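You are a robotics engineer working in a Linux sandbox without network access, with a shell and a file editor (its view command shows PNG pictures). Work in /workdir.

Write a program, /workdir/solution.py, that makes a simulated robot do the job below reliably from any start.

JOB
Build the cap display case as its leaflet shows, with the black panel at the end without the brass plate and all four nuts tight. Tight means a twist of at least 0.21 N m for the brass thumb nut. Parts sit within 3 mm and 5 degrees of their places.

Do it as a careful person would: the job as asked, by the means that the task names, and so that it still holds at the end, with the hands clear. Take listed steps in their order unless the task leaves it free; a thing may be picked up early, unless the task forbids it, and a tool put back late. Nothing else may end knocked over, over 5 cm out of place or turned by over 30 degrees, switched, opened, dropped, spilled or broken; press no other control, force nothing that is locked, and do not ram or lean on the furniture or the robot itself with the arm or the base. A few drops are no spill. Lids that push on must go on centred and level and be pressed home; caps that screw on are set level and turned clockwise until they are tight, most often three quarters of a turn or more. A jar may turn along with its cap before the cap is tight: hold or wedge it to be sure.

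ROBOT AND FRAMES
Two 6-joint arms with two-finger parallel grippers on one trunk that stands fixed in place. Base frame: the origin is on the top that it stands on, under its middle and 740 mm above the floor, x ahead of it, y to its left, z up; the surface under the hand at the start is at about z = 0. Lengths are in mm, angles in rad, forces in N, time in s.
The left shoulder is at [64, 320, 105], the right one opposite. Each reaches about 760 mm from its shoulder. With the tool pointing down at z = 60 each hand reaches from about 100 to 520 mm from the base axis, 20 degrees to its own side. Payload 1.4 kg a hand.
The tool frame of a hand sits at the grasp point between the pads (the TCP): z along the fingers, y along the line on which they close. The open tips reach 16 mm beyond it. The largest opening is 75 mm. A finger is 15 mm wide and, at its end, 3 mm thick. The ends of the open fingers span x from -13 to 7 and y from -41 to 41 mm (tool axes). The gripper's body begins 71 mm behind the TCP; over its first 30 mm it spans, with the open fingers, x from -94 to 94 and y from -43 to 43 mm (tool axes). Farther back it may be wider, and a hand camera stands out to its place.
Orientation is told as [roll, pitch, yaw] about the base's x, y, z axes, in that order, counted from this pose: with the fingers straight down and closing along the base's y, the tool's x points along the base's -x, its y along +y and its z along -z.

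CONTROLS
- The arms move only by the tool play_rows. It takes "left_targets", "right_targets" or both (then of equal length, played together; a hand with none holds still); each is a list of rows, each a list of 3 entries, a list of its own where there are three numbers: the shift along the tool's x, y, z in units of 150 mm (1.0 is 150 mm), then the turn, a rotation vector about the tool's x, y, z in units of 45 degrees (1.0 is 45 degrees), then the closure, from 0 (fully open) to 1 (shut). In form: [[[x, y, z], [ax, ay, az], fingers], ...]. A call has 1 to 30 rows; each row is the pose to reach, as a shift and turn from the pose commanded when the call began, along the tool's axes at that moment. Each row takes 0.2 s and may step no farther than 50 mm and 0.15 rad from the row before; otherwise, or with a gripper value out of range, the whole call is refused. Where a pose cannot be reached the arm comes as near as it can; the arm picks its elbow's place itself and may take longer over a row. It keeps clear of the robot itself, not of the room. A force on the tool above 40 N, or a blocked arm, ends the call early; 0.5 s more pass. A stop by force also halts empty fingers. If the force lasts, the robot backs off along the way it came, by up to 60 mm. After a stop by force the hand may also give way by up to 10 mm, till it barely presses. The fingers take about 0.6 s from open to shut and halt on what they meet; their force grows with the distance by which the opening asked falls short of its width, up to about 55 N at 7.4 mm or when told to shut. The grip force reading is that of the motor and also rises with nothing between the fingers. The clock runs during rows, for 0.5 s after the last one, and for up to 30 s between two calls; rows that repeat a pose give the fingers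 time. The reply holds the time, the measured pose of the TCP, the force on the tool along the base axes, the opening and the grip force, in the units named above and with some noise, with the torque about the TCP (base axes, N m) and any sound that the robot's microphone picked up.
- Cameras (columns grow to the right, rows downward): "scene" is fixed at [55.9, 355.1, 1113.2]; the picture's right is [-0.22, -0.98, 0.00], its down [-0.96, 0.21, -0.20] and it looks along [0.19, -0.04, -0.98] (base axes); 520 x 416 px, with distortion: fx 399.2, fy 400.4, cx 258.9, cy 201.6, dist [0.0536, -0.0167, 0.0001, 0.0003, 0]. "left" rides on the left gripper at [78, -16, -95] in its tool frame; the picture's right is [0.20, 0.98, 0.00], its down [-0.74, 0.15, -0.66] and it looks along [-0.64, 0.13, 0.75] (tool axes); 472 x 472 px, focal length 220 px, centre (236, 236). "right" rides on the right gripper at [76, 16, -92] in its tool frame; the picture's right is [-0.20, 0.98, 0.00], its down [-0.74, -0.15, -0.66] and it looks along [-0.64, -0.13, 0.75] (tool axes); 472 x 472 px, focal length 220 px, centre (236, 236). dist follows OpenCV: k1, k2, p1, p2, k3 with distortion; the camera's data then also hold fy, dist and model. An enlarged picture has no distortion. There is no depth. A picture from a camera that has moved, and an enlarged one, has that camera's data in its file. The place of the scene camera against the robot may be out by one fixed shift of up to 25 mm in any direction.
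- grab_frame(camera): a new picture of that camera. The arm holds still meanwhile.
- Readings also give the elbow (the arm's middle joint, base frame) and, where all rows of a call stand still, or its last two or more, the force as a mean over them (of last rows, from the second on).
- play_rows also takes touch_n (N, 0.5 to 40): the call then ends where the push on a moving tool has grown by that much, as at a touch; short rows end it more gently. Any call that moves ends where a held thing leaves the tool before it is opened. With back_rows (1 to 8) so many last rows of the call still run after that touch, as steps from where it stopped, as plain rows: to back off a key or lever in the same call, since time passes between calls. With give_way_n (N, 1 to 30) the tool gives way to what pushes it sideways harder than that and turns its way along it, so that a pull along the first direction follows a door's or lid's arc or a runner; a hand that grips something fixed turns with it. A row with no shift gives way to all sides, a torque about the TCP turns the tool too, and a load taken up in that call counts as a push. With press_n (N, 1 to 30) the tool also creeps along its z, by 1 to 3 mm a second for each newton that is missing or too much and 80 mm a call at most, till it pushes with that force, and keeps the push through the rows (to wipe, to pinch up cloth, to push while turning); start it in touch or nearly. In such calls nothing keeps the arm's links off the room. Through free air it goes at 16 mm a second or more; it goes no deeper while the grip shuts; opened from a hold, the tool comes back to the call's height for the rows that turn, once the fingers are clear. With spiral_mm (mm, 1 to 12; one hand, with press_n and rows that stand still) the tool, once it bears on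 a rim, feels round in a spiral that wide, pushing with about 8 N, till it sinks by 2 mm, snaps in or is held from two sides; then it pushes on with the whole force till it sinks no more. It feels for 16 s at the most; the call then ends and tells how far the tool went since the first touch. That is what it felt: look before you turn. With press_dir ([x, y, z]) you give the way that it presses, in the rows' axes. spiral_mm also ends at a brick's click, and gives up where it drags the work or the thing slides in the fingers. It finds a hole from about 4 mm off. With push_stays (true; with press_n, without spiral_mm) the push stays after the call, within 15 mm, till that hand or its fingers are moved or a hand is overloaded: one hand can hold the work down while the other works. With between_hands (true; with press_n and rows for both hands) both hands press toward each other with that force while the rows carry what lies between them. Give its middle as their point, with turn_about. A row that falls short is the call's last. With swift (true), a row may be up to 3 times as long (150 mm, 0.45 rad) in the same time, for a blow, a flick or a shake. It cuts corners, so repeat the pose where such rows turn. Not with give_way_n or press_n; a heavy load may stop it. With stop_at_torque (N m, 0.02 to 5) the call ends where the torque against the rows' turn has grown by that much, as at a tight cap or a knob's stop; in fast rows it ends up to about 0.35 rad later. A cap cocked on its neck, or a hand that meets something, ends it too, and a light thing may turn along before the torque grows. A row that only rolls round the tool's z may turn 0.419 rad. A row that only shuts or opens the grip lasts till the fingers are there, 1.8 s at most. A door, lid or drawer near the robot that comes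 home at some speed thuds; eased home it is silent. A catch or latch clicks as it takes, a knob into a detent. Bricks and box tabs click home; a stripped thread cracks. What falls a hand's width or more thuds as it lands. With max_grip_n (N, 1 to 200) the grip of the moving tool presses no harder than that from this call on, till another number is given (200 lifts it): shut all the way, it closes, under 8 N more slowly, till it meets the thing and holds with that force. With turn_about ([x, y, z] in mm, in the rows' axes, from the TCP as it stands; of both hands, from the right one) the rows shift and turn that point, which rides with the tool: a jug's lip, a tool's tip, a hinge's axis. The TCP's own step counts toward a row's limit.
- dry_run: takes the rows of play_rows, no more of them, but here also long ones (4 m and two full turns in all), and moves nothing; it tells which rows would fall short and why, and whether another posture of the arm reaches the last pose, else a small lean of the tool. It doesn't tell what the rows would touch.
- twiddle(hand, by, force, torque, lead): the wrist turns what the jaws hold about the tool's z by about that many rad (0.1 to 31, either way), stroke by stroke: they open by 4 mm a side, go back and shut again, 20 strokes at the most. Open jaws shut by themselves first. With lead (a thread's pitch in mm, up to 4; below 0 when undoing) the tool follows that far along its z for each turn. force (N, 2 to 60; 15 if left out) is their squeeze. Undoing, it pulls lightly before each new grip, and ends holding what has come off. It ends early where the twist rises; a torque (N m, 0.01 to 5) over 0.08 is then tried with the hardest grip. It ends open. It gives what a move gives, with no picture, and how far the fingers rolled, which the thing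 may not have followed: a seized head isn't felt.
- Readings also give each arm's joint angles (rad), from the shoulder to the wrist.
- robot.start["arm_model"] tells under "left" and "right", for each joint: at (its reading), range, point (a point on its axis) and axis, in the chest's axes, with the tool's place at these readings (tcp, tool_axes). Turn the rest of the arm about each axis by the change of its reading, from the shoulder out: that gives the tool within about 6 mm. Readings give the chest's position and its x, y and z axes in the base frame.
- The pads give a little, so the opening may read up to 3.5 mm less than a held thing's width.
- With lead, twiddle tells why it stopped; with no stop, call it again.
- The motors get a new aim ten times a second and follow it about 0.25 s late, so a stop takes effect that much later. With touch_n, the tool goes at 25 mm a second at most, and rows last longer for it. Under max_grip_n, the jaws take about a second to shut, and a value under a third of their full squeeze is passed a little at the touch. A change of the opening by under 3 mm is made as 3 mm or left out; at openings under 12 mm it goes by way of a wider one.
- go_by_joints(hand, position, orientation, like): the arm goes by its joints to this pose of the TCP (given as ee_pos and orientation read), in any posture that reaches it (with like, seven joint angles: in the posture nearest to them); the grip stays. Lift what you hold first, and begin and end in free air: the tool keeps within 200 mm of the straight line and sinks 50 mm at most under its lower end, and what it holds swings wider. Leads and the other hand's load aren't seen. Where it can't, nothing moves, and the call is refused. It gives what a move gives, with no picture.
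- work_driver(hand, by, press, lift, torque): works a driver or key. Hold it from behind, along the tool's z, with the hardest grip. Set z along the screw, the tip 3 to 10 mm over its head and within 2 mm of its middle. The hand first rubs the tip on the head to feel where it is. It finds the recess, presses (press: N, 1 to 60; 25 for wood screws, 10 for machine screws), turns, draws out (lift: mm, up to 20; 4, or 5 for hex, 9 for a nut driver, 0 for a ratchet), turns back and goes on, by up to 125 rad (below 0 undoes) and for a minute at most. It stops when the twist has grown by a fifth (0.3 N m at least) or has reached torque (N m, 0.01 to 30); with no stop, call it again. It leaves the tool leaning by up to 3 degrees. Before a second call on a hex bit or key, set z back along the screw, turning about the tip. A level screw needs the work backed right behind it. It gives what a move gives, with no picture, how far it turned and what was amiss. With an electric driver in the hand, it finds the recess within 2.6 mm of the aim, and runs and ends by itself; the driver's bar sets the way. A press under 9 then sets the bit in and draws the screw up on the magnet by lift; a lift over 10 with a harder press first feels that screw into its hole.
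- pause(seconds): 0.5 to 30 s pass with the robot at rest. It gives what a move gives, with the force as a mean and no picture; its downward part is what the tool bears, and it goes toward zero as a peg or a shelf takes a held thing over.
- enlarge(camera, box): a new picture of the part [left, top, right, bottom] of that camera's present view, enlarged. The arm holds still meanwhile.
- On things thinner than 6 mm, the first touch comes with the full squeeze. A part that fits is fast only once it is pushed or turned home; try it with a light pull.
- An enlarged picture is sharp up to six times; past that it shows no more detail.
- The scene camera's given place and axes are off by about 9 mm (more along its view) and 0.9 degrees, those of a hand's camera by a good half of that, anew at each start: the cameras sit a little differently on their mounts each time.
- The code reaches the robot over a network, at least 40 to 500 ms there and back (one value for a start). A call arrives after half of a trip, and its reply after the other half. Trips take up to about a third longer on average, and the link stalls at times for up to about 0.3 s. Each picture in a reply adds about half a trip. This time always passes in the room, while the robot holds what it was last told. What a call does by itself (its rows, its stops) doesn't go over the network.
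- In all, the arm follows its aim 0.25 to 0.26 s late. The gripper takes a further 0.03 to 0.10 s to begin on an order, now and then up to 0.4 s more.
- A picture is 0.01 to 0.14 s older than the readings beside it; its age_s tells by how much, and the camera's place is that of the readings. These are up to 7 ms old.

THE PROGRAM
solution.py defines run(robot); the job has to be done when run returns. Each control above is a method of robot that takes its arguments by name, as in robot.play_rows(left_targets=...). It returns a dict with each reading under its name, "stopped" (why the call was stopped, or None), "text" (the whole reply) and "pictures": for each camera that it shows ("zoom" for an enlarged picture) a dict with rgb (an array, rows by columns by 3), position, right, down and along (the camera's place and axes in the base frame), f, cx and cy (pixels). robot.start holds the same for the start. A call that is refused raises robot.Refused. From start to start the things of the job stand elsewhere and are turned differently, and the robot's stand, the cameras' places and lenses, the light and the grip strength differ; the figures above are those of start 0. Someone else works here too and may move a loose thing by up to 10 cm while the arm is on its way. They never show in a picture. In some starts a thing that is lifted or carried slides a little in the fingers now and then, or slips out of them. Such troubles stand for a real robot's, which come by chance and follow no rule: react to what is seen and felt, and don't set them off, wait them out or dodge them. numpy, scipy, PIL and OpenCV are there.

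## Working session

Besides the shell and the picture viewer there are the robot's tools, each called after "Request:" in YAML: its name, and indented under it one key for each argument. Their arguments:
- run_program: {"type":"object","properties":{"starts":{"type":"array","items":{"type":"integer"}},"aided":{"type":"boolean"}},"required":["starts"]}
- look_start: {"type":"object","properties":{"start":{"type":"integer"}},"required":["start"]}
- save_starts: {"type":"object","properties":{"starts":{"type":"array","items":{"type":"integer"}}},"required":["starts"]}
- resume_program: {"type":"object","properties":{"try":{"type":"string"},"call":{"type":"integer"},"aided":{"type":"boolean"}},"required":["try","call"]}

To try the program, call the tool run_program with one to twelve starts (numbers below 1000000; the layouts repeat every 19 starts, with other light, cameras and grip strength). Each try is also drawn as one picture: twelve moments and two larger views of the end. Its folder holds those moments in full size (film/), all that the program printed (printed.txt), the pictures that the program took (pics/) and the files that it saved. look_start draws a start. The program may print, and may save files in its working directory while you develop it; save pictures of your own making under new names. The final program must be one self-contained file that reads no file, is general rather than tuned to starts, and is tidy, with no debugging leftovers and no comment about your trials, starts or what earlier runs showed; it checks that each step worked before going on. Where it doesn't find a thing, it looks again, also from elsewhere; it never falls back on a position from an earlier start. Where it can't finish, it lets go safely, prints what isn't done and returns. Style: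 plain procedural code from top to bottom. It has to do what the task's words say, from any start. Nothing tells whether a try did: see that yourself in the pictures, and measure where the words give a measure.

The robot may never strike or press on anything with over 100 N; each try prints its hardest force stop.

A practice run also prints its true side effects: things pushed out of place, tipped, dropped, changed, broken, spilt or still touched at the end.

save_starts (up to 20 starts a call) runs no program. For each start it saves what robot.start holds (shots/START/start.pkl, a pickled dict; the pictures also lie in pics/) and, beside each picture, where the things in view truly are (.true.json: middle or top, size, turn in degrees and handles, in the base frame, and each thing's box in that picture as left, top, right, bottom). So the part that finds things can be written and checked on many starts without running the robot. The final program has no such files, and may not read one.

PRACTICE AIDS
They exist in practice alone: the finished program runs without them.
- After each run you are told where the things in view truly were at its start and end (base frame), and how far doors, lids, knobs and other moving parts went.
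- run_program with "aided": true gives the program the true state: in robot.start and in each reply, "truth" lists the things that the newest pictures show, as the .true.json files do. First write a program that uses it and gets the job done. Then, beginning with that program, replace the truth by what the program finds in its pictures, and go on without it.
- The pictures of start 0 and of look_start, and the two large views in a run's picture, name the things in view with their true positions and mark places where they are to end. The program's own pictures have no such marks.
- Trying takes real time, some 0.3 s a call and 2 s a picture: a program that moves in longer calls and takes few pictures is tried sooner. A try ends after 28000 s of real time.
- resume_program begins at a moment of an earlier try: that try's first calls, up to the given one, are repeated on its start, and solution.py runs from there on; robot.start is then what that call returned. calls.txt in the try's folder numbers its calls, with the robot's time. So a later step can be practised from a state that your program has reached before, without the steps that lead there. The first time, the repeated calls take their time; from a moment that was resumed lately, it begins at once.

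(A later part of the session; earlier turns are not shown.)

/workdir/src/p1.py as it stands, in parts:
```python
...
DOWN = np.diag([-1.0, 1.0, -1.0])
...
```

Request:
run_program:
  starts: [1,2,3,4,5,6,7,8,9,10,11,12]
  aided: true

```text
start 1: the program ran to its end; ended at 4006 s after 2147 calls; force stops 0; side effects: none; picture: runs/027_start1/film.png
truly, at the start (base frame, mm): case plinth middle [328.0, 215.0, 79.0], turned -89.0 degrees; slotted post middle [221.0, 636.0, 76.0], turned -111.0 degrees; slotted post middle [281.0, 613.0, 76.0], turned -111.0 degrees; slotted post middle [198.0, 576.0, 76.0], turned -111.0 degrees; slotted post middle [258.0, 553.0, 76.0], turned -111.0 degrees; short panel middle [339.0, 369.0, 68.0], turned -5.0 degrees; back panel middle [341.0, 406.0, 68.0], turned -5.0 degrees; long panel middle [344.0, 444.0, 68.0], turned -5.0 degrees; long panel middle [348.0, 481.0, 67.0], turned -5.0 degrees; cap block middle [436.0, 589.0, 41.0], turned -87.0 degrees; case lid middle [340.0, -69.0, 14.0], turned -87.0 degrees; brass thumb nut middle [125.0, -197.0, 7.0], turned -10.0 degrees; brass thumb nut middle [178.0, -245.0, 7.0], turned 161.0 degrees; brass thumb nut middle [446.0, -306.0, 7.0], turned 87.0 degrees; brass thumb nut middle [497.0, -305.0, 7.0], turned 12.0 degrees; button tin middle [388.0, -425.0, 13.0], turned -90.0 degrees
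truly, at the end (base frame, mm): case plinth middle [296.0, 99.0, 79.0], turned -77.0 degrees; slotted post middle [417.0, 228.0, 80.0], turned -166.0 degrees; slotted post middle [176.0, -30.0, 80.0], turned 103.0 degrees; slotted post middle [461.0, 37.0, 80.0], turned 104.0 degrees; slotted post middle [132.0, 161.0, 80.0], turned 102.0 degrees; short panel middle [154.0, 65.0, 84.0], turned -77.0 degrees; back panel middle [439.0, 133.0, 84.0], turned -77.0 degrees; long panel middle [318.0, 3.0, 84.0], turned 13.0 degrees; long panel middle [274.0, 194.0, 84.0], turned 13.0 degrees; cap block middle [331.0, 108.0, 65.0], turned 165.0 degrees; case lid middle [297.0, 99.0, 158.0], turned -77.0 degrees; brass thumb nut middle [416.0, 228.0, 154.0], turned 79.0 degrees; brass thumb nut middle [177.0, -29.0, 154.0], turned 135.0 degrees; brass thumb nut middle [132.0, 161.0, 154.0], turned 51.0 degrees; brass thumb nut middle [461.0, 37.0, 154.0], turned -6.0 degrees; thimble middle [235.0, -425.0, 11.0], turned -90.0 degrees
The case is built and its four nuts are tight.
calls 2147 real 2474

start 2: the program crashed; ended at 200 s after 178 calls; force stops 0; side effects: none; picture: runs/027_start2/film.png
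truly, at the start (base frame, mm): case plinth middle [336.0, 219.0, 79.0], turned -92.0 degrees; slotted post middle [102.0, 525.0, 76.0], turned -61.0 degrees; slotted post middle [158.0, 555.0, 76.0], turned -61.0 degrees; slotted post middle [133.0, 469.0, 76.0], turned -61.0 degrees; slotted post middle [189.0, 499.0, 76.0], turned -61.0 degrees; short panel middle [424.0, 385.0, 67.0], turned -2.0 degrees; back panel middle [423.0, 417.0, 68.0], turned -2.0 degrees; long panel middle [425.0, 455.0, 68.0], turned -2.0 degrees; long panel middle [426.0, 493.0, 68.0], turned -2.0 degrees; cap block middle [491.0, 610.0, 41.0], turned -180.0 degrees; case lid middle [280.0, -79.0, 14.0], turned 84.0 degrees; brass thumb nut middle [201.0, -282.0, 7.0], turned 46.0 degrees; brass thumb nut middle [321.0, -269.0, 7.0], turned 44.0 degrees; brass thumb nut middle [384.0, -329.0, 7.0], turned -127.0 degrees; brass thumb nut middle [491.0, -252.0, 7.0], turned 0.0 degrees; post holder middle [145.0, 512.0, 14.0], turned -61.0 degrees
truly, at the end (base frame, mm): case plinth middle [336.0, 219.0, 79.0], turned -92.0 degrees; slotted post middle [102.0, 525.0, 76.0], turned -61.0 degrees; slotted post middle [158.0, 555.0, 76.0], turned -61.0 degrees; slotted post middle [133.0, 469.0, 76.0], turned -61.0 degrees; slotted post middle [189.0, 499.0, 76.0], turned -61.0 degrees; short panel middle [424.0, 385.0, 67.0], turned -2.0 degrees; back panel middle [423.0, 417.0, 68.0], turned -2.0 degrees; long panel middle [425.0, 455.0, 68.0], turned -2.0 degrees; long panel middle [426.0, 493.0, 68.0], turned -2.0 degrees; cap block middle [491.0, 610.0, 41.0], turned -180.0 degrees; case lid middle [280.0, -79.0, 14.0], turned 84.0 degrees; brass thumb nut middle [201.0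, -282.0, 7.0], turned 46.0 degrees; brass thumb nut middle [321.0, -269.0, 7.0], turned 44.0 degrees; brass thumb nut middle [384.0, -329.0, 7.0], turned -127.0 degrees; brass thumb nut middle [491.0, -252.0, 7.0], turned 0.0 degrees; post holder middle [145.0, 512.0, 14.0], turned -61.0 degrees
Traceback (most recent call last):
  File "solution.py", line 1755, in run
    problem = attempt(job, step, arguments, finders)
  File "solution.py", line 1733, in attempt
    step(job, *arguments)
    ~~~~^^^^^^^^^^^^^^^^^
  File "solution.py", line 1470, in get_ready
    right['fault'][:6] = six_of(case @ inv(learn_errors(job, right)) @ nudge(right['fault'][:6]))
                                           ~~~~~~~~~~~~^^^^^^^^^^^^
  File "solution.py", line 1430, in learn_errors
    case = calibrate(arm, shots, guess)
  File "solution.py", line 883, in calibrate
    sightings = [sighting(shot, plinth_seen(values, shot), reach) for shot in shots]
                 ~~~~~~~~^^^^^^^^^^^^^^^^^^^^^^^^^^^^^^^^^^^^^^^^
  File "solution.py", line 867, in sighting
    return inv(T), np.linalg.inv(np.linalg.cholesky(np.linalg.inv(information + 1e-6 * np.eye(6)) + wobble)), agree
                                 ~~~~~~~~~~~~~~~~~~^^^^^^^^^^^^^^^^^^^^^^^^^^^^^^^^^^^^^^^^^^^^^^^^^^^^^^^^
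numpy.linalg.LinAlgError: Matrix is not positive definite

start 3: the program ran to its end; ended at 2995 s after 1865 calls; force stops 0; side effects: none; picture: runs/027_start3/film.png
truly, at the start (base frame, mm): case plinth middle [332.0, 221.0, 79.0], turned -88.0 degrees; slotted post middle [143.0, 631.0, 76.0], turned -104.0 degrees; slotted post middle [205.0, 615.0, 76.0], turned -104.0 degrees; slotted post middle [128.0, 569.0, 76.0], turned -104.0 degrees; slotted post middle [190.0, 553.0, 76.0], turned -104.0 degrees; short panel middle [350.0, 376.0, 68.0], turned 3.0 degrees; back panel middle [348.0, 414.0, 68.0], turned 3.0 degrees; long panel middle [346.0, 452.0, 68.0], turned 3.0 degrees; long panel middle [344.0, 490.0, 68.0], turned 3.0 degrees; cap block middle [369.0, 616.0, 41.0], turned -65.0 degrees; case lid middle [336.0, -40.0, 14.0], turned -89.0 degrees; brass thumb nut middle [266.0, -344.0, 7.0], turned -29.0 degrees; brass thumb nut middle [247.0, -203.0, 7.0], turned 135.0 degrees; brass thumb nut middle [315.0, -238.0, 7.0], turned 91.0 degrees; brass thumb nut middle [564.0, -258.0, 7.0], turned -128.0 degrees; post holder middle [166.0, 592.0, 14.0], turned -104.0 degrees
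truly, at the end (base frame, mm): case plinth middle [296.0, 94.0, 79.0], turned -78.0 degrees; slotted post middle [419.0, 221.0, 80.0], turned -167.0 degrees; slotted post middle [175.0, -33.0, 80.0], turned 102.0 degrees; slotted post middle [460.0, 30.0, 80.0], turned 102.0 degrees; slotted post middle [133.0, 159.0, 80.0], turned 102.0 degrees; short panel middle [154.0, 63.0, 84.0], turned -78.0 degrees; back panel middle [440.0, 126.0, 84.0], turned -78.0 degrees; long panel middle [317.0, -2.0, 84.0], turned 12.0 degrees; long panel middle [276.0, 190.0, 84.0], turned 13.0 degrees; cap block middle [332.0, 102.0, 65.0], turned -176.0 degrees; case lid middle [297.0, 93.0, 158.0], turned -78.0 degrees; brass thumb nut middle [175.0, -33.0, 154.0], turned -47.0 degrees; brass thumb nut middle [133.0, 159.0, 154.0], turned 112.0 degrees; brass thumb nut middle [460.0, 29.0, 154.0], turned 69.0 degrees; brass thumb nut middle [419.0, 221.0, 154.0], turned -71.0 degrees; thimble middle [235.0, -425.0, 11.0], turned -90.0 degrees
The case is built and its four nuts are tight.
calls 1865 real 1975

start 4: the program ran to its end; ended at 437 s after 362 calls; force stops 0; side effects: none; picture: runs/027_start4/film.png
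truly, at the start (base frame, mm): case plinth middle [313.0, 264.0, 79.0], turned -92.0 degrees; slotted post middle [176.0, 698.0, 76.0], turned -88.0 degrees; slotted post middle [240.0, 701.0, 76.0], turned -88.0 degrees; slotted post middle [178.0, 634.0, 76.0], turned -88.0 degrees; slotted post middle [242.0, 637.0, 76.0], turned -88.0 degrees; short panel middle [404.0, 432.0, 68.0], turned -3.0 degrees; back panel middle [407.0, 470.0, 68.0], turned -3.0 degrees; long panel middle [409.0, 508.0, 68.0], turned -3.0 degrees; long panel middle [411.0, 545.0, 68.0], turned -3.0 degrees; cap block middle [584.0, 654.0, 41.0], turned 173.0 degrees; case lid middle [316.0, -4.0, 14.0], turned -95.0 degrees; brass thumb nut middle [261.0, -182.0, 7.0], turned 7.0 degrees; brass thumb nut middle [413.0, -275.0, 7.0], turned 17.0 degrees; brass thumb nut middle [354.0, -166.0, 7.0], turned -147.0 degrees; brass thumb nut middle [506.0, -193.0, 7.0], turned 23.0 degrees; button tin middle [388.0, -375.0, 13.0], turned -90.0 degrees
truly, at the end (base frame, mm): case plinth middle [313.0, 264.0, 79.0], turned -92.0 degrees; slotted post middle [240.0, 701.0, 76.0], turned -88.0 degrees; slotted post middle [242.0, 637.0, 76.0], turned -88.0 degrees; short panel middle [404.0, 432.0, 68.0], turned -3.0 degrees; back panel middle [407.0, 470.0, 68.0], turned -3.0 degrees; long panel middle [409.0, 508.0, 68.0], turned -3.0 degrees; long panel middle [411.0, 545.0, 68.0], turned -3.0 degrees; cap block middle [584.0, 654.0, 41.0], turned 173.0 degrees; case lid middle [316.0, -4.0, 14.0], turned -95.0 degrees; brass thumb nut middle [261.0, -182.0, 7.0], turned 7.0 degrees; brass thumb nut middle [413.0, -275.0, 7.0], turned 17.0 degrees; brass thumb nut middle [354.0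, -166.0, 7.0], turned -147.0 degrees; brass thumb nut middle [506.0, -193.0, 7.0], turned 23.0 degrees; cotton reel middle [235.0, -450.0, 21.0], turned 90.0 degrees; cotton reel middle [295.0, -450.0, 21.0], turned 90.0 degrees; thimble middle [235.0, -375.0, 11.0], turned -90.0 degrees
Not done: finding the plinth, finding the parts, gathering the nuts, sliding the lid aside, setting the plinth ready, the cap block, a post, a post, a post, a post, the short panel, the black panel, a long panel, a long panel, the lid, a nut, a nut, a nut, a nut, as the plinth's end is not to be seen.
calls 362 real 279

start 5: the program ran to its end; ended at 3382 s after 1878 calls; force stops 0; side effects: none; picture: runs/027_start5/film.png
truly, at the start (base frame, mm): case plinth middle [306.0, 211.0, 79.0], turned -93.0 degrees; slotted post middle [208.0, 630.0, 76.0], turned -102.0 degrees; slotted post middle [270.0, 617.0, 76.0], turned -102.0 degrees; slotted post middle [195.0, 567.0, 76.0], turned -102.0 degrees; slotted post middle [257.0, 554.0, 76.0], turned -102.0 degrees; short panel middle [347.0, 379.0, 67.0], turned 3.0 degrees; back panel middle [345.0, 411.0, 67.0], turned 3.0 degrees; long panel middle [343.0, 448.0, 67.0], turned 3.0 degrees; long panel middle [341.0, 486.0, 67.0], turned 3.0 degrees; cap block middle [596.0, 588.0, 41.0], turned -102.0 degrees; case lid middle [352.0, -44.0, 14.0], turned -90.0 degrees; brass thumb nut middle [319.0, -300.0, 7.0], turned 172.0 degrees; brass thumb nut middle [302.0, -245.0, 7.0], turned 147.0 degrees; brass thumb nut middle [451.0, -296.0, 7.0], turned -11.0 degrees; brass thumb nut middle [502.0, -217.0, 7.0], turned 62.0 degrees; button tin middle [388.0, -425.0, 13.0], turned -90.0 degrees
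truly, at the end (base frame, mm): case plinth middle [298.0, 103.0, 79.0], turned -78.0 degrees; slotted post middle [420.0, 231.0, 80.0], turned -167.0 degrees; slotted post middle [135.0, 168.0, 80.0], turned -167.0 degrees; slotted post middle [177.0, -23.0, 80.0], turned 102.0 degrees; slotted post middle [462.0, 39.0, 80.0], turned -165.0 degrees; short panel middle [156.0, 73.0, 84.0], turned -78.0 degrees; back panel middle [441.0, 135.0, 84.0], turned -78.0 degrees; long panel middle [319.0, 7.0, 84.0], turned 12.0 degrees; long panel middle [278.0, 199.0, 84.0], turned 12.0 degrees; cap block middle [332.0, 112.0, 65.0], turned -86.0 degrees; case lid middle [299.0, 103.0, 158.0], turned -78.0 degrees; brass thumb nut middle [177.0, -24.0, 154.0], turned 154.0 degrees; brass thumb nut middle [135.0, 168.0, 154.0], turned 122.0 degrees; brass thumb nut middle [462.0, 39.0, 154.0], turned -21.0 degrees; brass thumb nut middle [420.0, 230.0, 154.0], turned 64.0 degrees; thimble middle [235.0, -425.0, 11.0], turned -90.0 degrees
The case is built and its four nuts are tight.
calls 1878 real 2222

start 6: the program ran to its end; ended at 2885 s after 1718 calls; force stops 0; side effects: none; picture: runs/027_start6/film.png
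truly, at the start (base frame, mm): case plinth middle [344.0, 209.0, 79.0], turned -90.0 degrees; slotted post middle [222.0, 646.0, 76.0], turned -118.0 degrees; slotted post middle [279.0, 616.0, 76.0], turned -118.0 degrees; slotted post middle [192.0, 589.0, 76.0], turned -118.0 degrees; slotted post middle [249.0, 560.0, 76.0], turned -118.0 degrees; short panel middle [299.0, 372.0, 68.0], turned -10.0 degrees; back panel middle [305.0, 409.0, 68.0], turned -10.0 degrees; long panel middle [312.0, 447.0, 68.0], turned -10.0 degrees; long panel middle [319.0, 484.0, 68.0], turned -10.0 degrees; cap block middle [582.0, 513.0, 41.0], turned 123.0 degrees; case lid middle [333.0, -84.0, 14.0], turned -100.0 degrees; brass thumb nut middle [262.0, -259.0, 7.0], turned -144.0 degrees; brass thumb nut middle [359.0, -260.0, 7.0], turned -90.0 degrees; brass thumb nut middle [370.0, -329.0, 7.0], turned 161.0 degrees; brass thumb nut middle [437.0, -272.0, 7.0], turned 115.0 degrees; button tin middle [388.0, -425.0, 13.0], turned -90.0 degrees
truly, at the end (base frame, mm): case plinth middle [301.0, 101.0, 79.0], turned -77.0 degrees; slotted post middle [137.0, 163.0, 80.0], turned 103.0 degrees; slotted post middle [422.0, 230.0, 80.0], turned -166.0 degrees; slotted post middle [467.0, 39.0, 80.0], turned 103.0 degrees; slotted post middle [182.0, -28.0, 80.0], turned 102.0 degrees; short panel middle [159.0, 67.0, 84.0], turned -77.0 degrees; back panel middle [444.0, 135.0, 84.0], turned -77.0 degrees; long panel middle [325.0, 5.0, 84.0], turned 13.0 degrees; long panel middle [279.0, 196.0, 84.0], turned 13.0 degrees; cap block middle [336.0, 109.0, 65.0], turned -16.0 degrees; case lid middle [303.0, 101.0, 158.0], turned -77.0 degrees; brass thumb nut middle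 [182.0, -28.0, 154.0], turned -162.0 degrees; brass thumb nut middle [137.0, 163.0, 154.0], turned -97.0 degrees; brass thumb nut middle [466.0, 39.0, 154.0], turned 143.0 degrees; brass thumb nut middle [422.0, 230.0, 154.0], turned 115.0 degrees; thimble middle [235.0, -425.0, 11.0], turned -90.0 degrees
The case is built and its four nuts are tight.
calls 1718 real 1972

start 7: the program ran to its end; ended at 3381 s after 2075 calls; force stops 0; side effects: none; picture: runs/027_start7/film.png
truly, at the start (base frame, mm): case plinth middle [333.0, 198.0, 79.0], turned -91.0 degrees; slotted post middle [217.0, 629.0, 76.0], turned -71.0 degrees; slotted post middle [277.0, 650.0, 76.0], turned -71.0 degrees; slotted post middle [237.0, 569.0, 76.0], turned -71.0 degrees; slotted post middle [298.0, 590.0, 76.0], turned -71.0 degrees; short panel middle [285.0, 362.0, 68.0], turned 9.0 degrees; back panel middle [279.0, 399.0, 68.0], turned 9.0 degrees; long panel middle [274.0, 437.0, 68.0], turned 9.0 degrees; long panel middle [268.0, 474.0, 68.0], turned 9.0 degrees; cap block middle [551.0, 614.0, 41.0], turned 73.0 degrees; case lid middle [355.0, -55.0, 14.0], turned -90.0 degrees; brass thumb nut middle [127.0, -173.0, 7.0], turned -16.0 degrees; brass thumb nut middle [243.0, -233.0, 7.0], turned 14.0 degrees; brass thumb nut middle [341.0, -272.0, 7.0], turned 23.0 degrees; brass thumb nut middle [501.0, -227.0, 7.0], turned 118.0 degrees; button tin middle [388.0, -425.0, 13.0], turned -90.0 degrees
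truly, at the end (base frame, mm): case plinth middle [288.0, 85.0, 79.0], turned -79.0 degrees; slotted post middle [125.0, 153.0, 80.0], turned -169.0 degrees; slotted post middle [164.0, -39.0, 80.0], turned -169.0 degrees; slotted post middle [451.0, 18.0, 80.0], turned -168.0 degrees; slotted post middle [412.0, 211.0, 80.0], turned -79.0 degrees; short panel middle [144.0, 58.0, 84.0], turned -79.0 degrees; back panel middle [431.0, 115.0, 84.0], turned -79.0 degrees; long panel middle [308.0, -11.0, 84.0], turned 11.0 degrees; long panel middle [268.0, 182.0, 84.0], turned 11.0 degrees; cap block middle [322.0, 93.0, 65.0], turned 87.0 degrees; case lid middle [289.0, 85.0, 158.0], turned -79.0 degrees; brass thumb nut middle [472.0, 217.0, 7.0], turned 2.0 degrees; brass thumb nut middle [217.0, 121.0, 154.0], turned 27.0 degrees; brass thumb nut middle [239.0, 27.0, 154.0], turned 36.0 degrees; brass thumb nut middle [451.0, 18.0, 154.0], turned 105.0 degrees; thimble middle [235.0, -425.0, 11.0], turned -90.0 degrees
Not done: a nut, a nut, a nut, as the nut is not in the fingers.
calls 2075 real 2384

start 8: the program ran to its end; ended at 2676 s after 1530 calls; force stops 0; side effects: none; picture: runs/027_start8/film.png
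truly, at the start (base frame, mm): case plinth middle [348.0, 262.0, 79.0], turned -89.0 degrees; slotted post middle [149.0, 686.0, 76.0], turned -90.0 degrees; slotted post middle [213.0, 686.0, 76.0], turned -90.0 degrees; slotted post middle [149.0, 622.0, 76.0], turned -90.0 degrees; slotted post middle [213.0, 622.0, 76.0], turned -90.0 degrees; short panel middle [267.0, 423.0, 68.0], turned -1.0 degrees; back panel middle [268.0, 461.0, 68.0], turned -1.0 degrees; long panel middle [269.0, 499.0, 68.0], turned -1.0 degrees; long panel middle [270.0, 537.0, 68.0], turned -1.0 degrees; cap block middle [381.0, 663.0, 41.0], turned -32.0 degrees; case lid middle [321.0, -7.0, 14.0], turned -88.0 degrees; brass thumb nut middle [247.0, -200.0, 7.0], turned -2.0 degrees; brass thumb nut middle [445.0, -204.0, 7.0], turned -166.0 degrees; brass thumb nut middle [354.0, -211.0, 7.0], turned 78.0 degrees; brass thumb nut middle [462.0, -277.0, 7.0], turned 8.0 degrees; button tin middle [388.0, -375.0, 13.0], turned -90.0 degrees
truly, at the end (base frame, mm): case plinth middle [318.0, 99.0, 79.0], turned -77.0 degrees; slotted post middle [149.0, 686.0, 76.0], turned -90.0 degrees; slotted post middle [280.0, 623.0, 64.0], turned -99.0 degrees; slotted post middle [149.0, 622.0, 76.0], turned -90.0 degrees; slotted post middle [483.0, 36.0, 80.0], turned -170.0 degrees; short panel middle [267.0, 423.0, 68.0], turned -1.0 degrees; back panel middle [268.0, 461.0, 68.0], turned -1.0 degrees; long panel middle [269.0, 499.0, 68.0], turned -1.0 degrees; long panel middle [270.0, 537.0, 68.0], turned -1.0 degrees; cap block middle [352.0, 108.0, 65.0], turned -153.0 degrees; case lid middle [373.0, -160.0, 14.0], turned -85.0 degrees; brass thumb nut middle [310.0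, -118.0, 10.0], turned 1.0 degrees; brass thumb nut middle [438.0, -200.0, 10.0], turned -154.0 degrees; brass thumb nut middle [320.0, -212.0, 10.0], turned 75.0 degrees; brass thumb nut middle [436.0, -101.0, 10.0], turned 148.0 degrees; cotton reel middle [295.0, -450.0, 21.0], turned 90.0 degrees
Not done: a post, a post, a post, the short panel, the black panel, a long panel, a long panel, the lid, a nut, a nut, a nut, a nut, as the post is not to be seen.
calls 1530 real 1175

start 9: the program ran to its end; ended at 3215 s after 1822 calls; force stops 0; side effects: none; picture: runs/027_start9/film.png
truly, at the start (base frame, mm): case plinth middle [332.0, 215.0, 79.0], turned -89.0 degrees; slotted post middle [302.0, 639.0, 76.0], turned -102.0 degrees; slotted post middle [364.0, 626.0, 76.0], turned -102.0 degrees; slotted post middle [289.0, 576.0, 76.0], turned -102.0 degrees; slotted post middle [351.0, 563.0, 76.0], turned -102.0 degrees; short panel middle [315.0, 374.0, 68.0], turned 0.0 degrees; back panel middle [315.0, 412.0, 68.0], turned 0.0 degrees; long panel middle [315.0, 450.0, 68.0], turned 0.0 degrees; long panel middle [315.0, 488.0, 68.0], turned 0.0 degrees; cap block middle [526.0, 604.0, 41.0], turned 16.0 degrees; case lid middle [341.0, -66.0, 14.0], turned -90.0 degrees; brass thumb nut middle [244.0, -225.0, 7.0], turned 1.0 degrees; brass thumb nut middle [383.0, -239.0, 7.0], turned 63.0 degrees; brass thumb nut middle [320.0, -326.0, 7.0], turned -29.0 degrees; brass thumb nut middle [519.0, -227.0, 7.0], turned 102.0 degrees; post holder middle [327.0, 601.0, 14.0], turned -102.0 degrees
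truly, at the end (base frame, mm): case plinth middle [320.0, 121.0, 79.0], turned -84.0 degrees; slotted post middle [456.0, 234.0, 80.0], turned -85.0 degrees; slotted post middle [198.0, -59.0, 26.0], turned -169.0 degrees; slotted post middle [475.0, 39.0, 80.0], turned -84.0 degrees; slotted post middle [165.0, 204.0, 80.0], turned -174.0 degrees; short panel middle [315.0, 374.0, 68.0], turned 0.0 degrees; back panel middle [315.0, 412.0, 68.0], turned 0.0 degrees; long panel middle [315.0, 450.0, 68.0], turned 0.0 degrees; long panel middle [315.0, 488.0, 68.0], turned 0.0 degrees; cap block middle [356.0, 125.0, 65.0], turned -160.0 degrees; case lid middle [372.0, -157.0, 14.0], turned -82.0 degrees; brass thumb nut middle [318.0, -212.0, 10.0], turned 8.0 degrees; brass thumb nut middle [437.0, -196.0, 10.0], turned 77.0 degrees; brass thumb nut middle [304.0, -116.0, 10.0], turned -13.0 degrees; brass thumb nut middle [424.0, -100.0, 10.0], turned 121.0 degrees; measuring tape middle [305.0, -425.0, 11.0], turned -90.0 degrees
Not done: a post, the short panel, the black panel, a long panel, a long panel, the lid, a nut, a nut, a nut, a nut, as the post is not to be seen.
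calls 1822 real 1597

start 10: the program ran to its end; ended at 3324 s after 2203 calls; force stops 0; side effects: none; picture: runs/027_start10/film.png
truly, at the start (base frame, mm): case plinth middle [340.0, 208.0, 79.0], turned -89.0 degrees; slotted post middle [181.0, 619.0, 76.0], turned -97.0 degrees; slotted post middle [244.0, 611.0, 76.0], turned -97.0 degrees; slotted post middle [173.0, 556.0, 76.0], turned -97.0 degrees; slotted post middle [237.0, 548.0, 76.0], turned -97.0 degrees; short panel middle [356.0, 379.0, 67.0], turned 0.0 degrees; back panel middle [355.0, 411.0, 68.0], turned 0.0 degrees; long panel middle [355.0, 449.0, 68.0], turned 0.0 degrees; long panel middle [355.0, 487.0, 68.0], turned 0.0 degrees; cap block middle [602.0, 535.0, 41.0], turned -148.0 degrees; case lid middle [342.0, -45.0, 14.0], turned -88.0 degrees; brass thumb nut middle [129.0, -101.0, 7.0], turned -132.0 degrees; brass thumb nut middle [251.0, -211.0, 7.0], turned -138.0 degrees; brass thumb nut middle [360.0, -229.0, 7.0], turned 163.0 degrees; brass thumb nut middle [508.0, -211.0, 7.0], turned 86.0 degrees; button tin middle [388.0, -425.0, 13.0], turned -90.0 degrees
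truly, at the end (base frame, mm): case plinth middle [286.0, 93.0, 79.0], turned -78.0 degrees; slotted post middle [125.0, 161.0, 80.0], turned 102.0 degrees; slotted post middle [411.0, 219.0, 80.0], turned -79.0 degrees; slotted post middle [449.0, 27.0, 80.0], turned 99.0 degrees; slotted post middle [163.0, -32.0, 80.0], turned 99.0 degrees; short panel middle [144.0, 65.0, 84.0], turned -79.0 degrees; back panel middle [430.0, 123.0, 84.0], turned -78.0 degrees; long panel middle [304.0, -69.0, 22.0], turned 27.0 degrees; long panel middle [307.0, -10.0, 87.0], turned 9.0 degrees; cap block middle [321.0, 101.0, 65.0], turned -131.0 degrees; case lid middle [335.0, -162.0, 14.0], turned -84.0 degrees; brass thumb nut middle [386.0, -106.0, 10.0], turned -127.0 degrees; brass thumb nut middle [399.0, -202.0, 10.0], turned -41.0 degrees; brass thumb nut middle [282.0, -122.0, 10.0], turned 161.0 degrees; brass thumb nut middle [278.0, -214.0, 10.0], turned 96.0 degrees; cotton reel middle [235.0, -500.0, 21.0], turned 90.0 degrees
Not done: a long panel, a long panel, the lid, a nut, a nut, a nut, a nut, as the long panel is not to be seen.
calls 2203 real 1857

start 11: the program ran to its end; ended at 3179 s after 1895 calls; force stops 0; side effects: none; picture: runs/027_start11/film.png
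truly, at the start (base frame, mm): case plinth middle [339.0, 157.0, 79.0], turned -92.0 degrees; slotted post middle [186.0, 575.0, 76.0], turned -91.0 degrees; slotted post middle [250.0, 575.0, 76.0], turned -91.0 degrees; slotted post middle [185.0, 511.0, 76.0], turned -91.0 degrees; slotted post middle [249.0, 511.0, 76.0], turned -91.0 degrees; short panel middle [307.0, 316.0, 67.0], turned 1.0 degrees; back panel middle [306.0, 348.0, 68.0], turned 1.0 degrees; long panel middle [306.0, 386.0, 68.0], turned 1.0 degrees; long panel middle [305.0, 424.0, 68.0], turned 1.0 degrees; cap block middle [402.0, 558.0, 41.0], turned 79.0 degrees; case lid middle [303.0, -107.0, 14.0], turned -93.0 degrees; brass thumb nut middle [248.0, -322.0, 7.0], turned 23.0 degrees; brass thumb nut middle [268.0, -267.0, 7.0], turned 108.0 degrees; brass thumb nut middle [351.0, -283.0, 7.0], turned 93.0 degrees; brass thumb nut middle [513.0, -262.0, 7.0], turned -65.0 degrees; panel holder middle [306.0, 369.0, 14.0], turned -89.0 degrees
truly, at the end (base frame, mm): case plinth middle [308.0, 93.0, 79.0], turned -78.0 degrees; slotted post middle [431.0, 219.0, 80.0], turned -168.0 degrees; slotted post middle [471.0, 27.0, 80.0], turned -169.0 degrees; slotted post middle [185.0, -33.0, 80.0], turned 101.0 degrees; slotted post middle [145.0, 159.0, 80.0], turned -169.0 degrees; short panel middle [165.0, 63.0, 84.0], turned -78.0 degrees; back panel middle [451.0, 123.0, 84.0], turned -78.0 degrees; long panel middle [328.0, -3.0, 84.0], turned 12.0 degrees; long panel middle [288.0, 188.0, 84.0], turned 12.0 degrees; cap block middle [342.0, 101.0, 65.0], turned -15.0 degrees; case lid middle [309.0, 93.0, 158.0], turned -78.0 degrees; brass thumb nut middle [471.0,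 27.0, 154.0], turned -8.0 degrees; brass thumb nut middle [431.0, 219.0, 154.0], turned 109.0 degrees; brass thumb nut middle [145.0, 159.0, 154.0], turned -76.0 degrees; thimble middle [235.0, -475.0, 11.0], turned -90.0 degrees; measuring tape middle [305.0, -475.0, 11.0], turned -90.0 degrees
The case is built and its four nuts are tight.
calls 1895 real 2152

start 12: the program ran to its end; ended at 3171 s after 1724 calls; force stops 0; side effects: none; picture: runs/027_start12/film.png
truly, at the start (base frame, mm): case plinth middle [344.0, 214.0, 79.0], turned -91.0 degrees; slotted post middle [146.0, 609.0, 76.0], turned -85.0 degrees; slotted post middle [210.0, 615.0, 76.0], turned -85.0 degrees; slotted post middle [152.0, 545.0, 76.0], turned -85.0 degrees; slotted post middle [216.0, 551.0, 76.0], turned -85.0 degrees; short panel middle [263.0, 373.0, 68.0], turned 0.0 degrees; back panel middle [263.0, 411.0, 68.0], turned 0.0 degrees; long panel middle [263.0, 449.0, 68.0], turned 0.0 degrees; long panel middle [264.0, 487.0, 68.0], turned 0.0 degrees; cap block middle [535.0, 551.0, 41.0], turned 25.0 degrees; case lid middle [307.0, -54.0, 14.0], turned -85.0 degrees; brass thumb nut middle [218.0, -300.0, 7.0], turned -153.0 degrees; brass thumb nut middle [278.0, -297.0, 7.0], turned 139.0 degrees; brass thumb nut middle [511.0, -137.0, 7.0], turned -4.0 degrees; brass thumb nut middle [388.0, -235.0, 7.0], turned 134.0 degrees; post holder middle [181.0, 580.0, 14.0], turned -85.0 degrees
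truly, at the end (base frame, mm): case plinth middle [300.0, 95.0, 79.0], turned -78.0 degrees; slotted post middle [423.0, 220.0, 80.0], turned -169.0 degrees; slotted post middle [138.0, 162.0, 80.0], turned -168.0 degrees; slotted post middle [176.0, -31.0, 80.0], turned 102.0 degrees; slotted post middle [462.0, 28.0, 80.0], turned -169.0 degrees; short panel middle [157.0, 66.0, 84.0], turned -79.0 degrees; back panel middle [442.0, 124.0, 84.0], turned -78.0 degrees; long panel middle [319.0, -1.0, 84.0], turned 12.0 degrees; long panel middle [280.0, 191.0, 84.0], turned 11.0 degrees; cap block middle [334.0, 102.0, 65.0], turned -117.0 degrees; case lid middle [299.0, 93.0, 158.0], turned -78.0 degrees; brass thumb nut middle [177.0, -31.0, 154.0], turned -151.0 degrees; brass thumb nut middle [137.0, 161.0, 154.0], turned 147.0 degrees; brass thumb nut middle [424.0, 220.0, 154.0], turned -36.0 degrees; brass thumb nut middle [463.0, 28.0, 154.0], turned 102.0 degrees; thimble middle [235.0, -425.0, 11.0], turned -90.0 degrees
The case is built and its four nuts are tight.
calls 1724 real 2086
```

```bash
cd /workdir; cat > tmp/ev.sh <<'E'
#!/bin/bash
# events per run
for d in "$@"; do echo "== $d"; awk '/STEP/{s=$3" "$4" "$5" "$6} /TROUBLE|AGAIN|STOPPED|NOTE|WIDTH|HAND SEARCH|NOT DOWN|PUT DOWN|CLEAR|PECK/{print s" | "$0}' $d/out.txt | sed 's/the commanded pose is now the measured one//' | cut -c1-170; done
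E
chmod +x tmp/ev.sh; tmp/ev.sh runs/027_start{1,3,5,6,11,12,2,4}
```

```text
== runs/027_start1
2 gathering the nuts | [449] NOTE right hand out of reach, approached as far as the arm can row 30 (row 30: joint 2, 4 at its end (1 is at the shoulder); short by 8.0 mm 
2 gathering the nuts | [451] NOTE right hand out of reach, approached as far as the arm can row 4 (row 4: the arm would meet the robot's body; short by 4.0 mm and 0.0 rad
2 gathering the nuts | [455] NOTE right hand out of reach, approached as far as the arm can row 3 (row 3: the arm would meet the robot's body; short by 4.0 mm and 0.0 rad
2 gathering the nuts | [457] NOTE right hand out of reach, approached as far as the arm can row 6 (row 6: the arm would meet the robot's body; short by 4.0 mm and 0.0 rad
2 gathering the nuts | [473] WIDTH 0.0
2 gathering the nuts | [473] TROUBLE the nut is not in the fingers
2 gathering the nuts | [476] NOTE right hand out of reach, approached as far as the arm can row 2 (row 2: joint 4 at its end (1 is at the shoulder); short by 6.0 mm and 0
2 gathering the nuts | [532] NOTE right hand out of reach, approached as far as the arm can row 19 (row 19: joint 2 at its end (1 is at the shoulder); short by 6.0 mm and
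2 gathering the nuts | [534] NOTE right hand out of reach, approached as far as the arm can row 12 (row 12: joint 4, 6 at its end (1 is at the shoulder); short by 3.0 mm 
2 gathering the nuts | [536] TROUBLE the nut is no longer in its place
2 gathering the nuts | [537] NOTE right hand out of reach, approached as far as the arm can row 16 (row 16: joint 2, 4, 6 at its end (1 is at the shoulder); short by 4.0 
2 gathering the nuts | [539] NOTE right hand out of reach, approached as far as the arm can row 3 (row 3: joint 4, 6 at its end (1 is at the shoulder); short by 4.0 mm an
2 gathering the nuts | [543] NOTE right hand out of reach, approached as far as the arm can row 3 (row 3: joint 4, 6 at its end (1 is at the shoulder); short by 6.0 mm an
2 gathering the nuts | [548] NOTE right hand out of reach, approached as far as the arm can row 17 (row 17: joint 2, 4 at its end (1 is at the shoulder); short by 5.0 mm 
2 gathering the nuts | [553] NOTE right hand out of reach, approached as far as the arm can row 15 (row 15: joint 2, 4 at its end (1 is at the shoulder); short by 3.0 mm 
2 gathering the nuts | [559] NOTE right hand out of reach, approached as far as the arm can row 3 (row 3: joint 4 at its end (1 is at the shoulder); short by 3.0 mm and 0
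2 gathering the nuts | [562] NOTE right hand out of reach, approached as far as the arm can row 3 (row 3: joint 4 at its end (1 is at the shoulder); short by 6.0 mm and 0
2 gathering the nuts | [565] NOTE right hand out of reach, approached as far as the arm can row 3 (row 3: joint 4 at its end (1 is at the shoulder); short by 7.0 mm and 0
2 gathering the nuts | [570] NOTE right hand out of reach, approached as far as the arm can row 14 (row 14: joint 2, 4 at its end (1 is at the shoulder); short by 7.0 mm 
2 gathering the nuts | [575] NOTE right hand out of reach, approached as far as the arm can row 19 (row 19: joint 2, 4 at its end (1 is at the shoulder); short by 4.0 mm 
2 gathering the nuts | [578] NOTE right hand out of reach, approached as far as the arm can row 3 (row 3: joint 4 at its end (1 is at the shoulder); short by 3.0 mm and 0
2 gathering the nuts | [619] HAND SEARCH lid 8
2 gathering the nuts | [687] NOTE right hand out of reach, approached as far as the arm can row 16 (row 16: joint 2, 4 at its end (1 is at the shoulder); short by 5.0 mm 
2 gathering the nuts | [689] NOTE right hand out of reach, approached as far as the arm can row 5 (row 5: joint 4 at its end (1 is at the shoulder); short by 6.0 mm and 0
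2 gathering the nuts | [693] NOTE right hand out of reach, approached as far as the arm can row 5 (row 5: joint 4 at its end (1 is at the shoulder); short by 4.0 mm and 0
2 gathering the nuts | [695] NOTE right hand out of reach, approached as far as the arm can row 11 (row 11: joint 4 at its end (1 is at the shoulder); short by 5.0 mm and
2 gathering the nuts | [711] WIDTH 0.0
2 gathering the nuts | [711] TROUBLE the nut is not in the fingers
2 gathering the nuts | [714] NOTE right hand out of reach, approached as far as the arm can row 2 (row 2: joint 4 at its end (1 is at the shoulder); short by 7.0 mm and 0
2 gathering the nuts | [716] NOTE right hand out of reach, approached as far as the arm can row 19 (row 19: joint 2, 4 at its end (1 is at the shoulder); short by 3.0 mm 
2 gathering the nuts | [718] NOTE right hand out of reach, approached as far as the arm can row 3 (row 3: joint 4 at its end (1 is at the shoulder); short by 4.0 mm and 0
2 gathering the nuts | [723] NOTE right hand out of reach, approached as far as the arm can row 17 (row 17: joint 2, 4 at its end (1 is at the shoulder); short by 3.0 mm 
8 a post  | [1134] PECK (-0.3, 0, 0)
8 a post  | [1153] PECK (-1.8, 0, 0)
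8 a post  | [1165] PECK (1.2, 0, 0)
8 a post  | [1178] PECK (-0.6, 1.2, 0)
8 a post  | [1185] PECK (-0.6, -1.2, 0)
8 a post  | [1185] AGAIN it does not go on
8 a post  | [1200] PECK (-0.3, 0, 0)
8 a post  | [1207] PECK (-1.8, 0, 0)
8 a post  | [1216] PECK (1.2, 0, 0)
== runs/027_start3
1 finding the parts | [395] HAND SEARCH lid 8
2 gathering the nuts | [536] TROUBLE the nut is no longer in its place
== runs/027_start5
0 finding the plinth | [92] TROUBLE the plinth's end is not to be seen
0 finding the plinth | [181] TROUBLE the plinth's end is not to be seen
== runs/027_start6
== runs/027_start11
1 finding the parts | [273] HAND SEARCH cap block 8
1 finding the parts | [354] HAND SEARCH black panel 8
1 finding the parts | [441] HAND SEARCH nut 8
5 the cap block | [718] WIDTH 0.0
5 the cap block | [718] TROUBLE the cap block is not in the fingers
7 a post  | [848] PECK (-0.3, 0, 0)
16 a nut  | [1345] TROUBLE the nut is no longer in its place
== runs/027_start12
== runs/027_start2
== runs/027_start4
0 finding the plinth | [94] TROUBLE the plinth's end is not to be seen
0 finding the plinth | [182] TROUBLE the plinth's end is not to be seen
0 finding the plinth | [271] TROUBLE the plinth's end is not to be seen
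0 finding the plinth | [360] TROUBLE the plinth's end is not to be seen
```

```bash
cd /workdir; tmp/ev.sh runs/027_start{7,8,9,10} | grep -v "HAND SEARCH"
```

```text
== runs/027_start7
4 setting the plinth | [616] NOTE left hand out of reach, approached as far as the arm can row 14 (row 14: joint 4 at its end (1 is at the shoulder); short by 5.0 mm and 
4 setting the plinth | [618] NOTE left hand out of reach, approached as far as the arm can row 2 (row 2: joint 4 at its end (1 is at the shoulder); short by 4.0 mm and 0.
14 the lid  | [1109] PECK (-0.3, 0, 0)
14 the lid  | [1117] PECK (-1.8, 0, 0)
14 the lid  | [1125] PECK (1.2, 0, 0)
14 the lid  | [1140] PECK (-0.6, 1.2, 0)
14 the lid  | [1158] PECK (-0.6, -1.2, 0)
14 the lid  | [1158] AGAIN it does not go on
14 the lid  | [1175] PECK (-0.3, 0, 0)
14 the lid  | [1189] PECK (-1.8, 0, 0)
14 the lid  | [1199] PECK (1.2, 0, 0)
14 the lid  | [1218] PECK (-0.6, 1.2, 0)
14 the lid  | [1237] PECK (-0.6, -1.2, 0)
14 the lid  | [1237] AGAIN it does not go on
15 a nut  | [1320] PECK (-0.3, 0, 0)
15 a nut  | [1332] PECK (-1.8, 0, 0)
15 a nut  | [1340] PECK (1.2, 0, 0)
15 a nut  | [1354] PECK (-0.6, 1.2, 0)
15 a nut  | [1361] PECK (-0.6, -1.2, 0)
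15 a nut  | [1361] AGAIN it does not go on
15 a nut  | [1378] PECK (-0.3, 0, 0)
15 a nut  | [1397] PECK (-1.8, 0, 0)
15 a nut  | [1405] PECK (1.2, 0, 0)
15 a nut  | [1424] PECK (-0.6, 1.2, 0)
15 a nut  | [1441] PECK (-0.6, -1.2, 0)
15 a nut  | [1441] AGAIN it does not go on
15 a nut  | [1467] PECK (-0.3, 0, 0)
15 a nut  | [1477] PECK (-1.8, 0, 0)
15 a nut  | [1483] PECK (1.2, 0, 0)
15 a nut  | [1489] PECK (-0.6, 1.2, 0)
15 a nut  | [1495] PECK (-0.6, -1.2, 0)
15 a nut  | [1495] AGAIN it does not go on
15 a nut  | [1495] TROUBLE it does not go on
16 a nut  | [1762] PECK (-0.3, 0, 0)
16 a nut  | [1781] PECK (-1.8, 0, 0)
16 a nut  | [1792] AGAIN the nut does not sit on its rod
16 a nut  | [1813] PECK (-0.3, 0, 0)
16 a nut  | [1824] PECK (-1.8, 0, 0)
16 a nut  | [1832] PECK (1.2, 0, 0)
16 a nut  | [1841] PECK (-0.6, 1.2, 0)
16 a nut  | [1850] PECK (-0.6, -1.2, 0)
16 a nut  | [1850] AGAIN it does not go on
16 a nut  | [1877] PECK (-0.3, 0, 0)
16 a nut  | [1893] PECK (-1.8, 0, 0)
16 a nut  | [1913] NOTE heard thud
16 a nut  | [1932] WIDTH 19.4
16 a nut  | [1932] TROUBLE the nut is not in the fingers
16 a nut  | [1978] WIDTH 5.3
16 a nut  | [1978] TROUBLE the nut is not in the fingers
16 a nut  | [2024] WIDTH 5.3
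16 a nut  | [2024] TROUBLE the nut is not in the fingers
16 a nut  | [2070] WIDTH 5.3
16 a nut  | [2070] TROUBLE the nut is not in the fingers
== runs/027_start8
2 gathering the nuts | [429] STOPPED play_rows stopped in row 5 (right hand): the held thing left the tool; 
2 gathering the nuts | [429] NOTE heard thud
2 gathering the nuts | [430] AGAIN the arm was stopped in row 5 (right hand): the held thing left the tool; 
2 gathering the nuts | [430] TROUBLE the arm was stopped in row 5 (right hand): the held thing left the tool; 
7 a post  | [790] STOPPED play_rows stopped in row 19 (left hand): the held thing left the tool; 
7 a post  | [790] NOTE heard thud
7 a post  | [791] AGAIN the arm was stopped in row 19 (left hand): the held thing left the tool; 
7 a post  | [791] TROUBLE the arm was stopped in row 19 (left hand): the held thing left the tool; 
7 a post  | [1043] TROUBLE the post is not to be seen
7 a post  | [1284] TROUBLE the post is not to be seen
7 a post  | [1529] TROUBLE the post is not to be seen
== runs/027_start9
7 a post  | [811] PECK (-0.3, 0, 0)
9 a post  | [924] PECK (-0.3, 0, 0)
9 a post  | [932] PECK (-1.8, 0, 0)
9 a post  | [950] PECK (1.2, 0, 0)
9 a post  | [968] PECK (-0.6, 1.2, 0)
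9 a post  | [986] PECK (-0.6, -1.2, 0)
9 a post  | [986] AGAIN it does not go on
9 a post  | [1003] PECK (-0.3, 0, 0)
9 a post  | [1016] PECK (-1.8, 0, 0)
9 a post  | [1035] PECK (1.2, 0, 0)
9 a post  | [1052] PECK (-0.6, 1.2, 0)
9 a post  | [1071] PECK (-0.6, -1.2, 0)
9 a post  | [1071] AGAIN it does not go on
9 a post  | [1094] PECK (-0.3, 0, 0)
9 a post  | [1113] PECK (-1.8, 0, 0)
9 a post  | [1131] PECK (1.2, 0, 0)
9 a post  | [1169] TROUBLE the post does not sit in its place
9 a post  | [1402] TROUBLE the post is not to be seen
9 a post  | [1620] TROUBLE the post is not to be seen
9 a post  | [1821] TROUBLE the post is not to be seen
== runs/027_start10
4 setting the plinth | [554] NOTE left hand out of reach, approached as far as the arm can row 18 (row 18: joint 4 at its end (1 is at the shoulder); short by 3.0 mm and 
4 setting the plinth | [556] NOTE left hand out of reach, approached as far as the arm can row 4 (row 4: joint 4 at its end (1 is at the shoulder); short by 5.0 mm and 0.
6 a post  | [712] PECK (-0.3, 0, 0)
6 a post  | [731] PECK (-1.8, 0, 0)
12 a long panel | [1059] AGAIN the panel does not go into its near slot
12 a long panel | [1120] NOT DOWN
12 a long panel | [1137] TROUBLE the long panel does not sit in its place
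12 a long panel | [1485] AGAIN the panel does not go into its far slot
12 a long panel | [1550] NOTE left hand out of reach, approached as far as the arm can row 5 (row 5: joint 4 at its end (1 is at the shoulder); short by 4.0 mm and 0.017 
12 a long panel | [1574] TROUBLE the long panel does not sit in its place
12 a long panel | [1891] TROUBLE the long panel is not to be seen
12 a long panel | [2202] TROUBLE the long panel is not to be seen
```

```bash
cd /workdir; ls; ls src; wc -l src/*; cat mk.sh; cat tmp/ev.sh
```

```text
an0.py
an1.py
an2.py
an3.py
kin0.py
lab.py
mk.sh
mont.py
old
pics
runs
shots
solution.py
src
src_old1
start0
tmp
dev.py
e1.py
e2.py
e3.py
kin.py
p1.py
p2.py
p3.py
p4.py
p5.py
p6.py
p7.py
p8.py
p9.py
s1.py
   64 src/dev.py
   30 src/e1.py
   26 src/e2.py
   32 src/e3.py
   82 src/kin.py
  161 src/p1.py
  245 src/p2.py
  214 src/p3.py
  160 src/p4.py
   52 src/p5.py
  133 src/p6.py
   47 src/p7.py
  337 src/p8.py
  349 src/p9.py
   63 src/s1.py
 1995 total
#!/bin/bash
# usage: mk.sh [state.pkl to resume from]
cd /workdir
{ cat src/p1.py; if [ -n "$1" ]; then echo "RESUME = '/workdir/runs/$1'"; else echo "RESUME = None"; fi; cat src/dev.py src/p2.py src/p3.py src/p4.py src/p5.py src/p6.py src/p7.py; [ -f src/p8.py ] && cat src/p8.py; cat src/p9.py; } > solution.py
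python3 -c "import sys;sys.path.insert(0,'/workdir');import solution" && wc -l solution.py
#!/bin/bash
# events per run
for d in "$@"; do echo "== $d"; awk '/STEP/{s=$3" "$4" "$5" "$6} /TROUBLE|AGAIN|STOPPED|NOTE|WIDTH|HAND SEARCH|NOT DOWN|PUT DOWN|CLEAR|PECK/{print s" | "$0}' $d/out.txt | sed 's/the commanded pose is now the measured one//' | cut -c1-170; done
```

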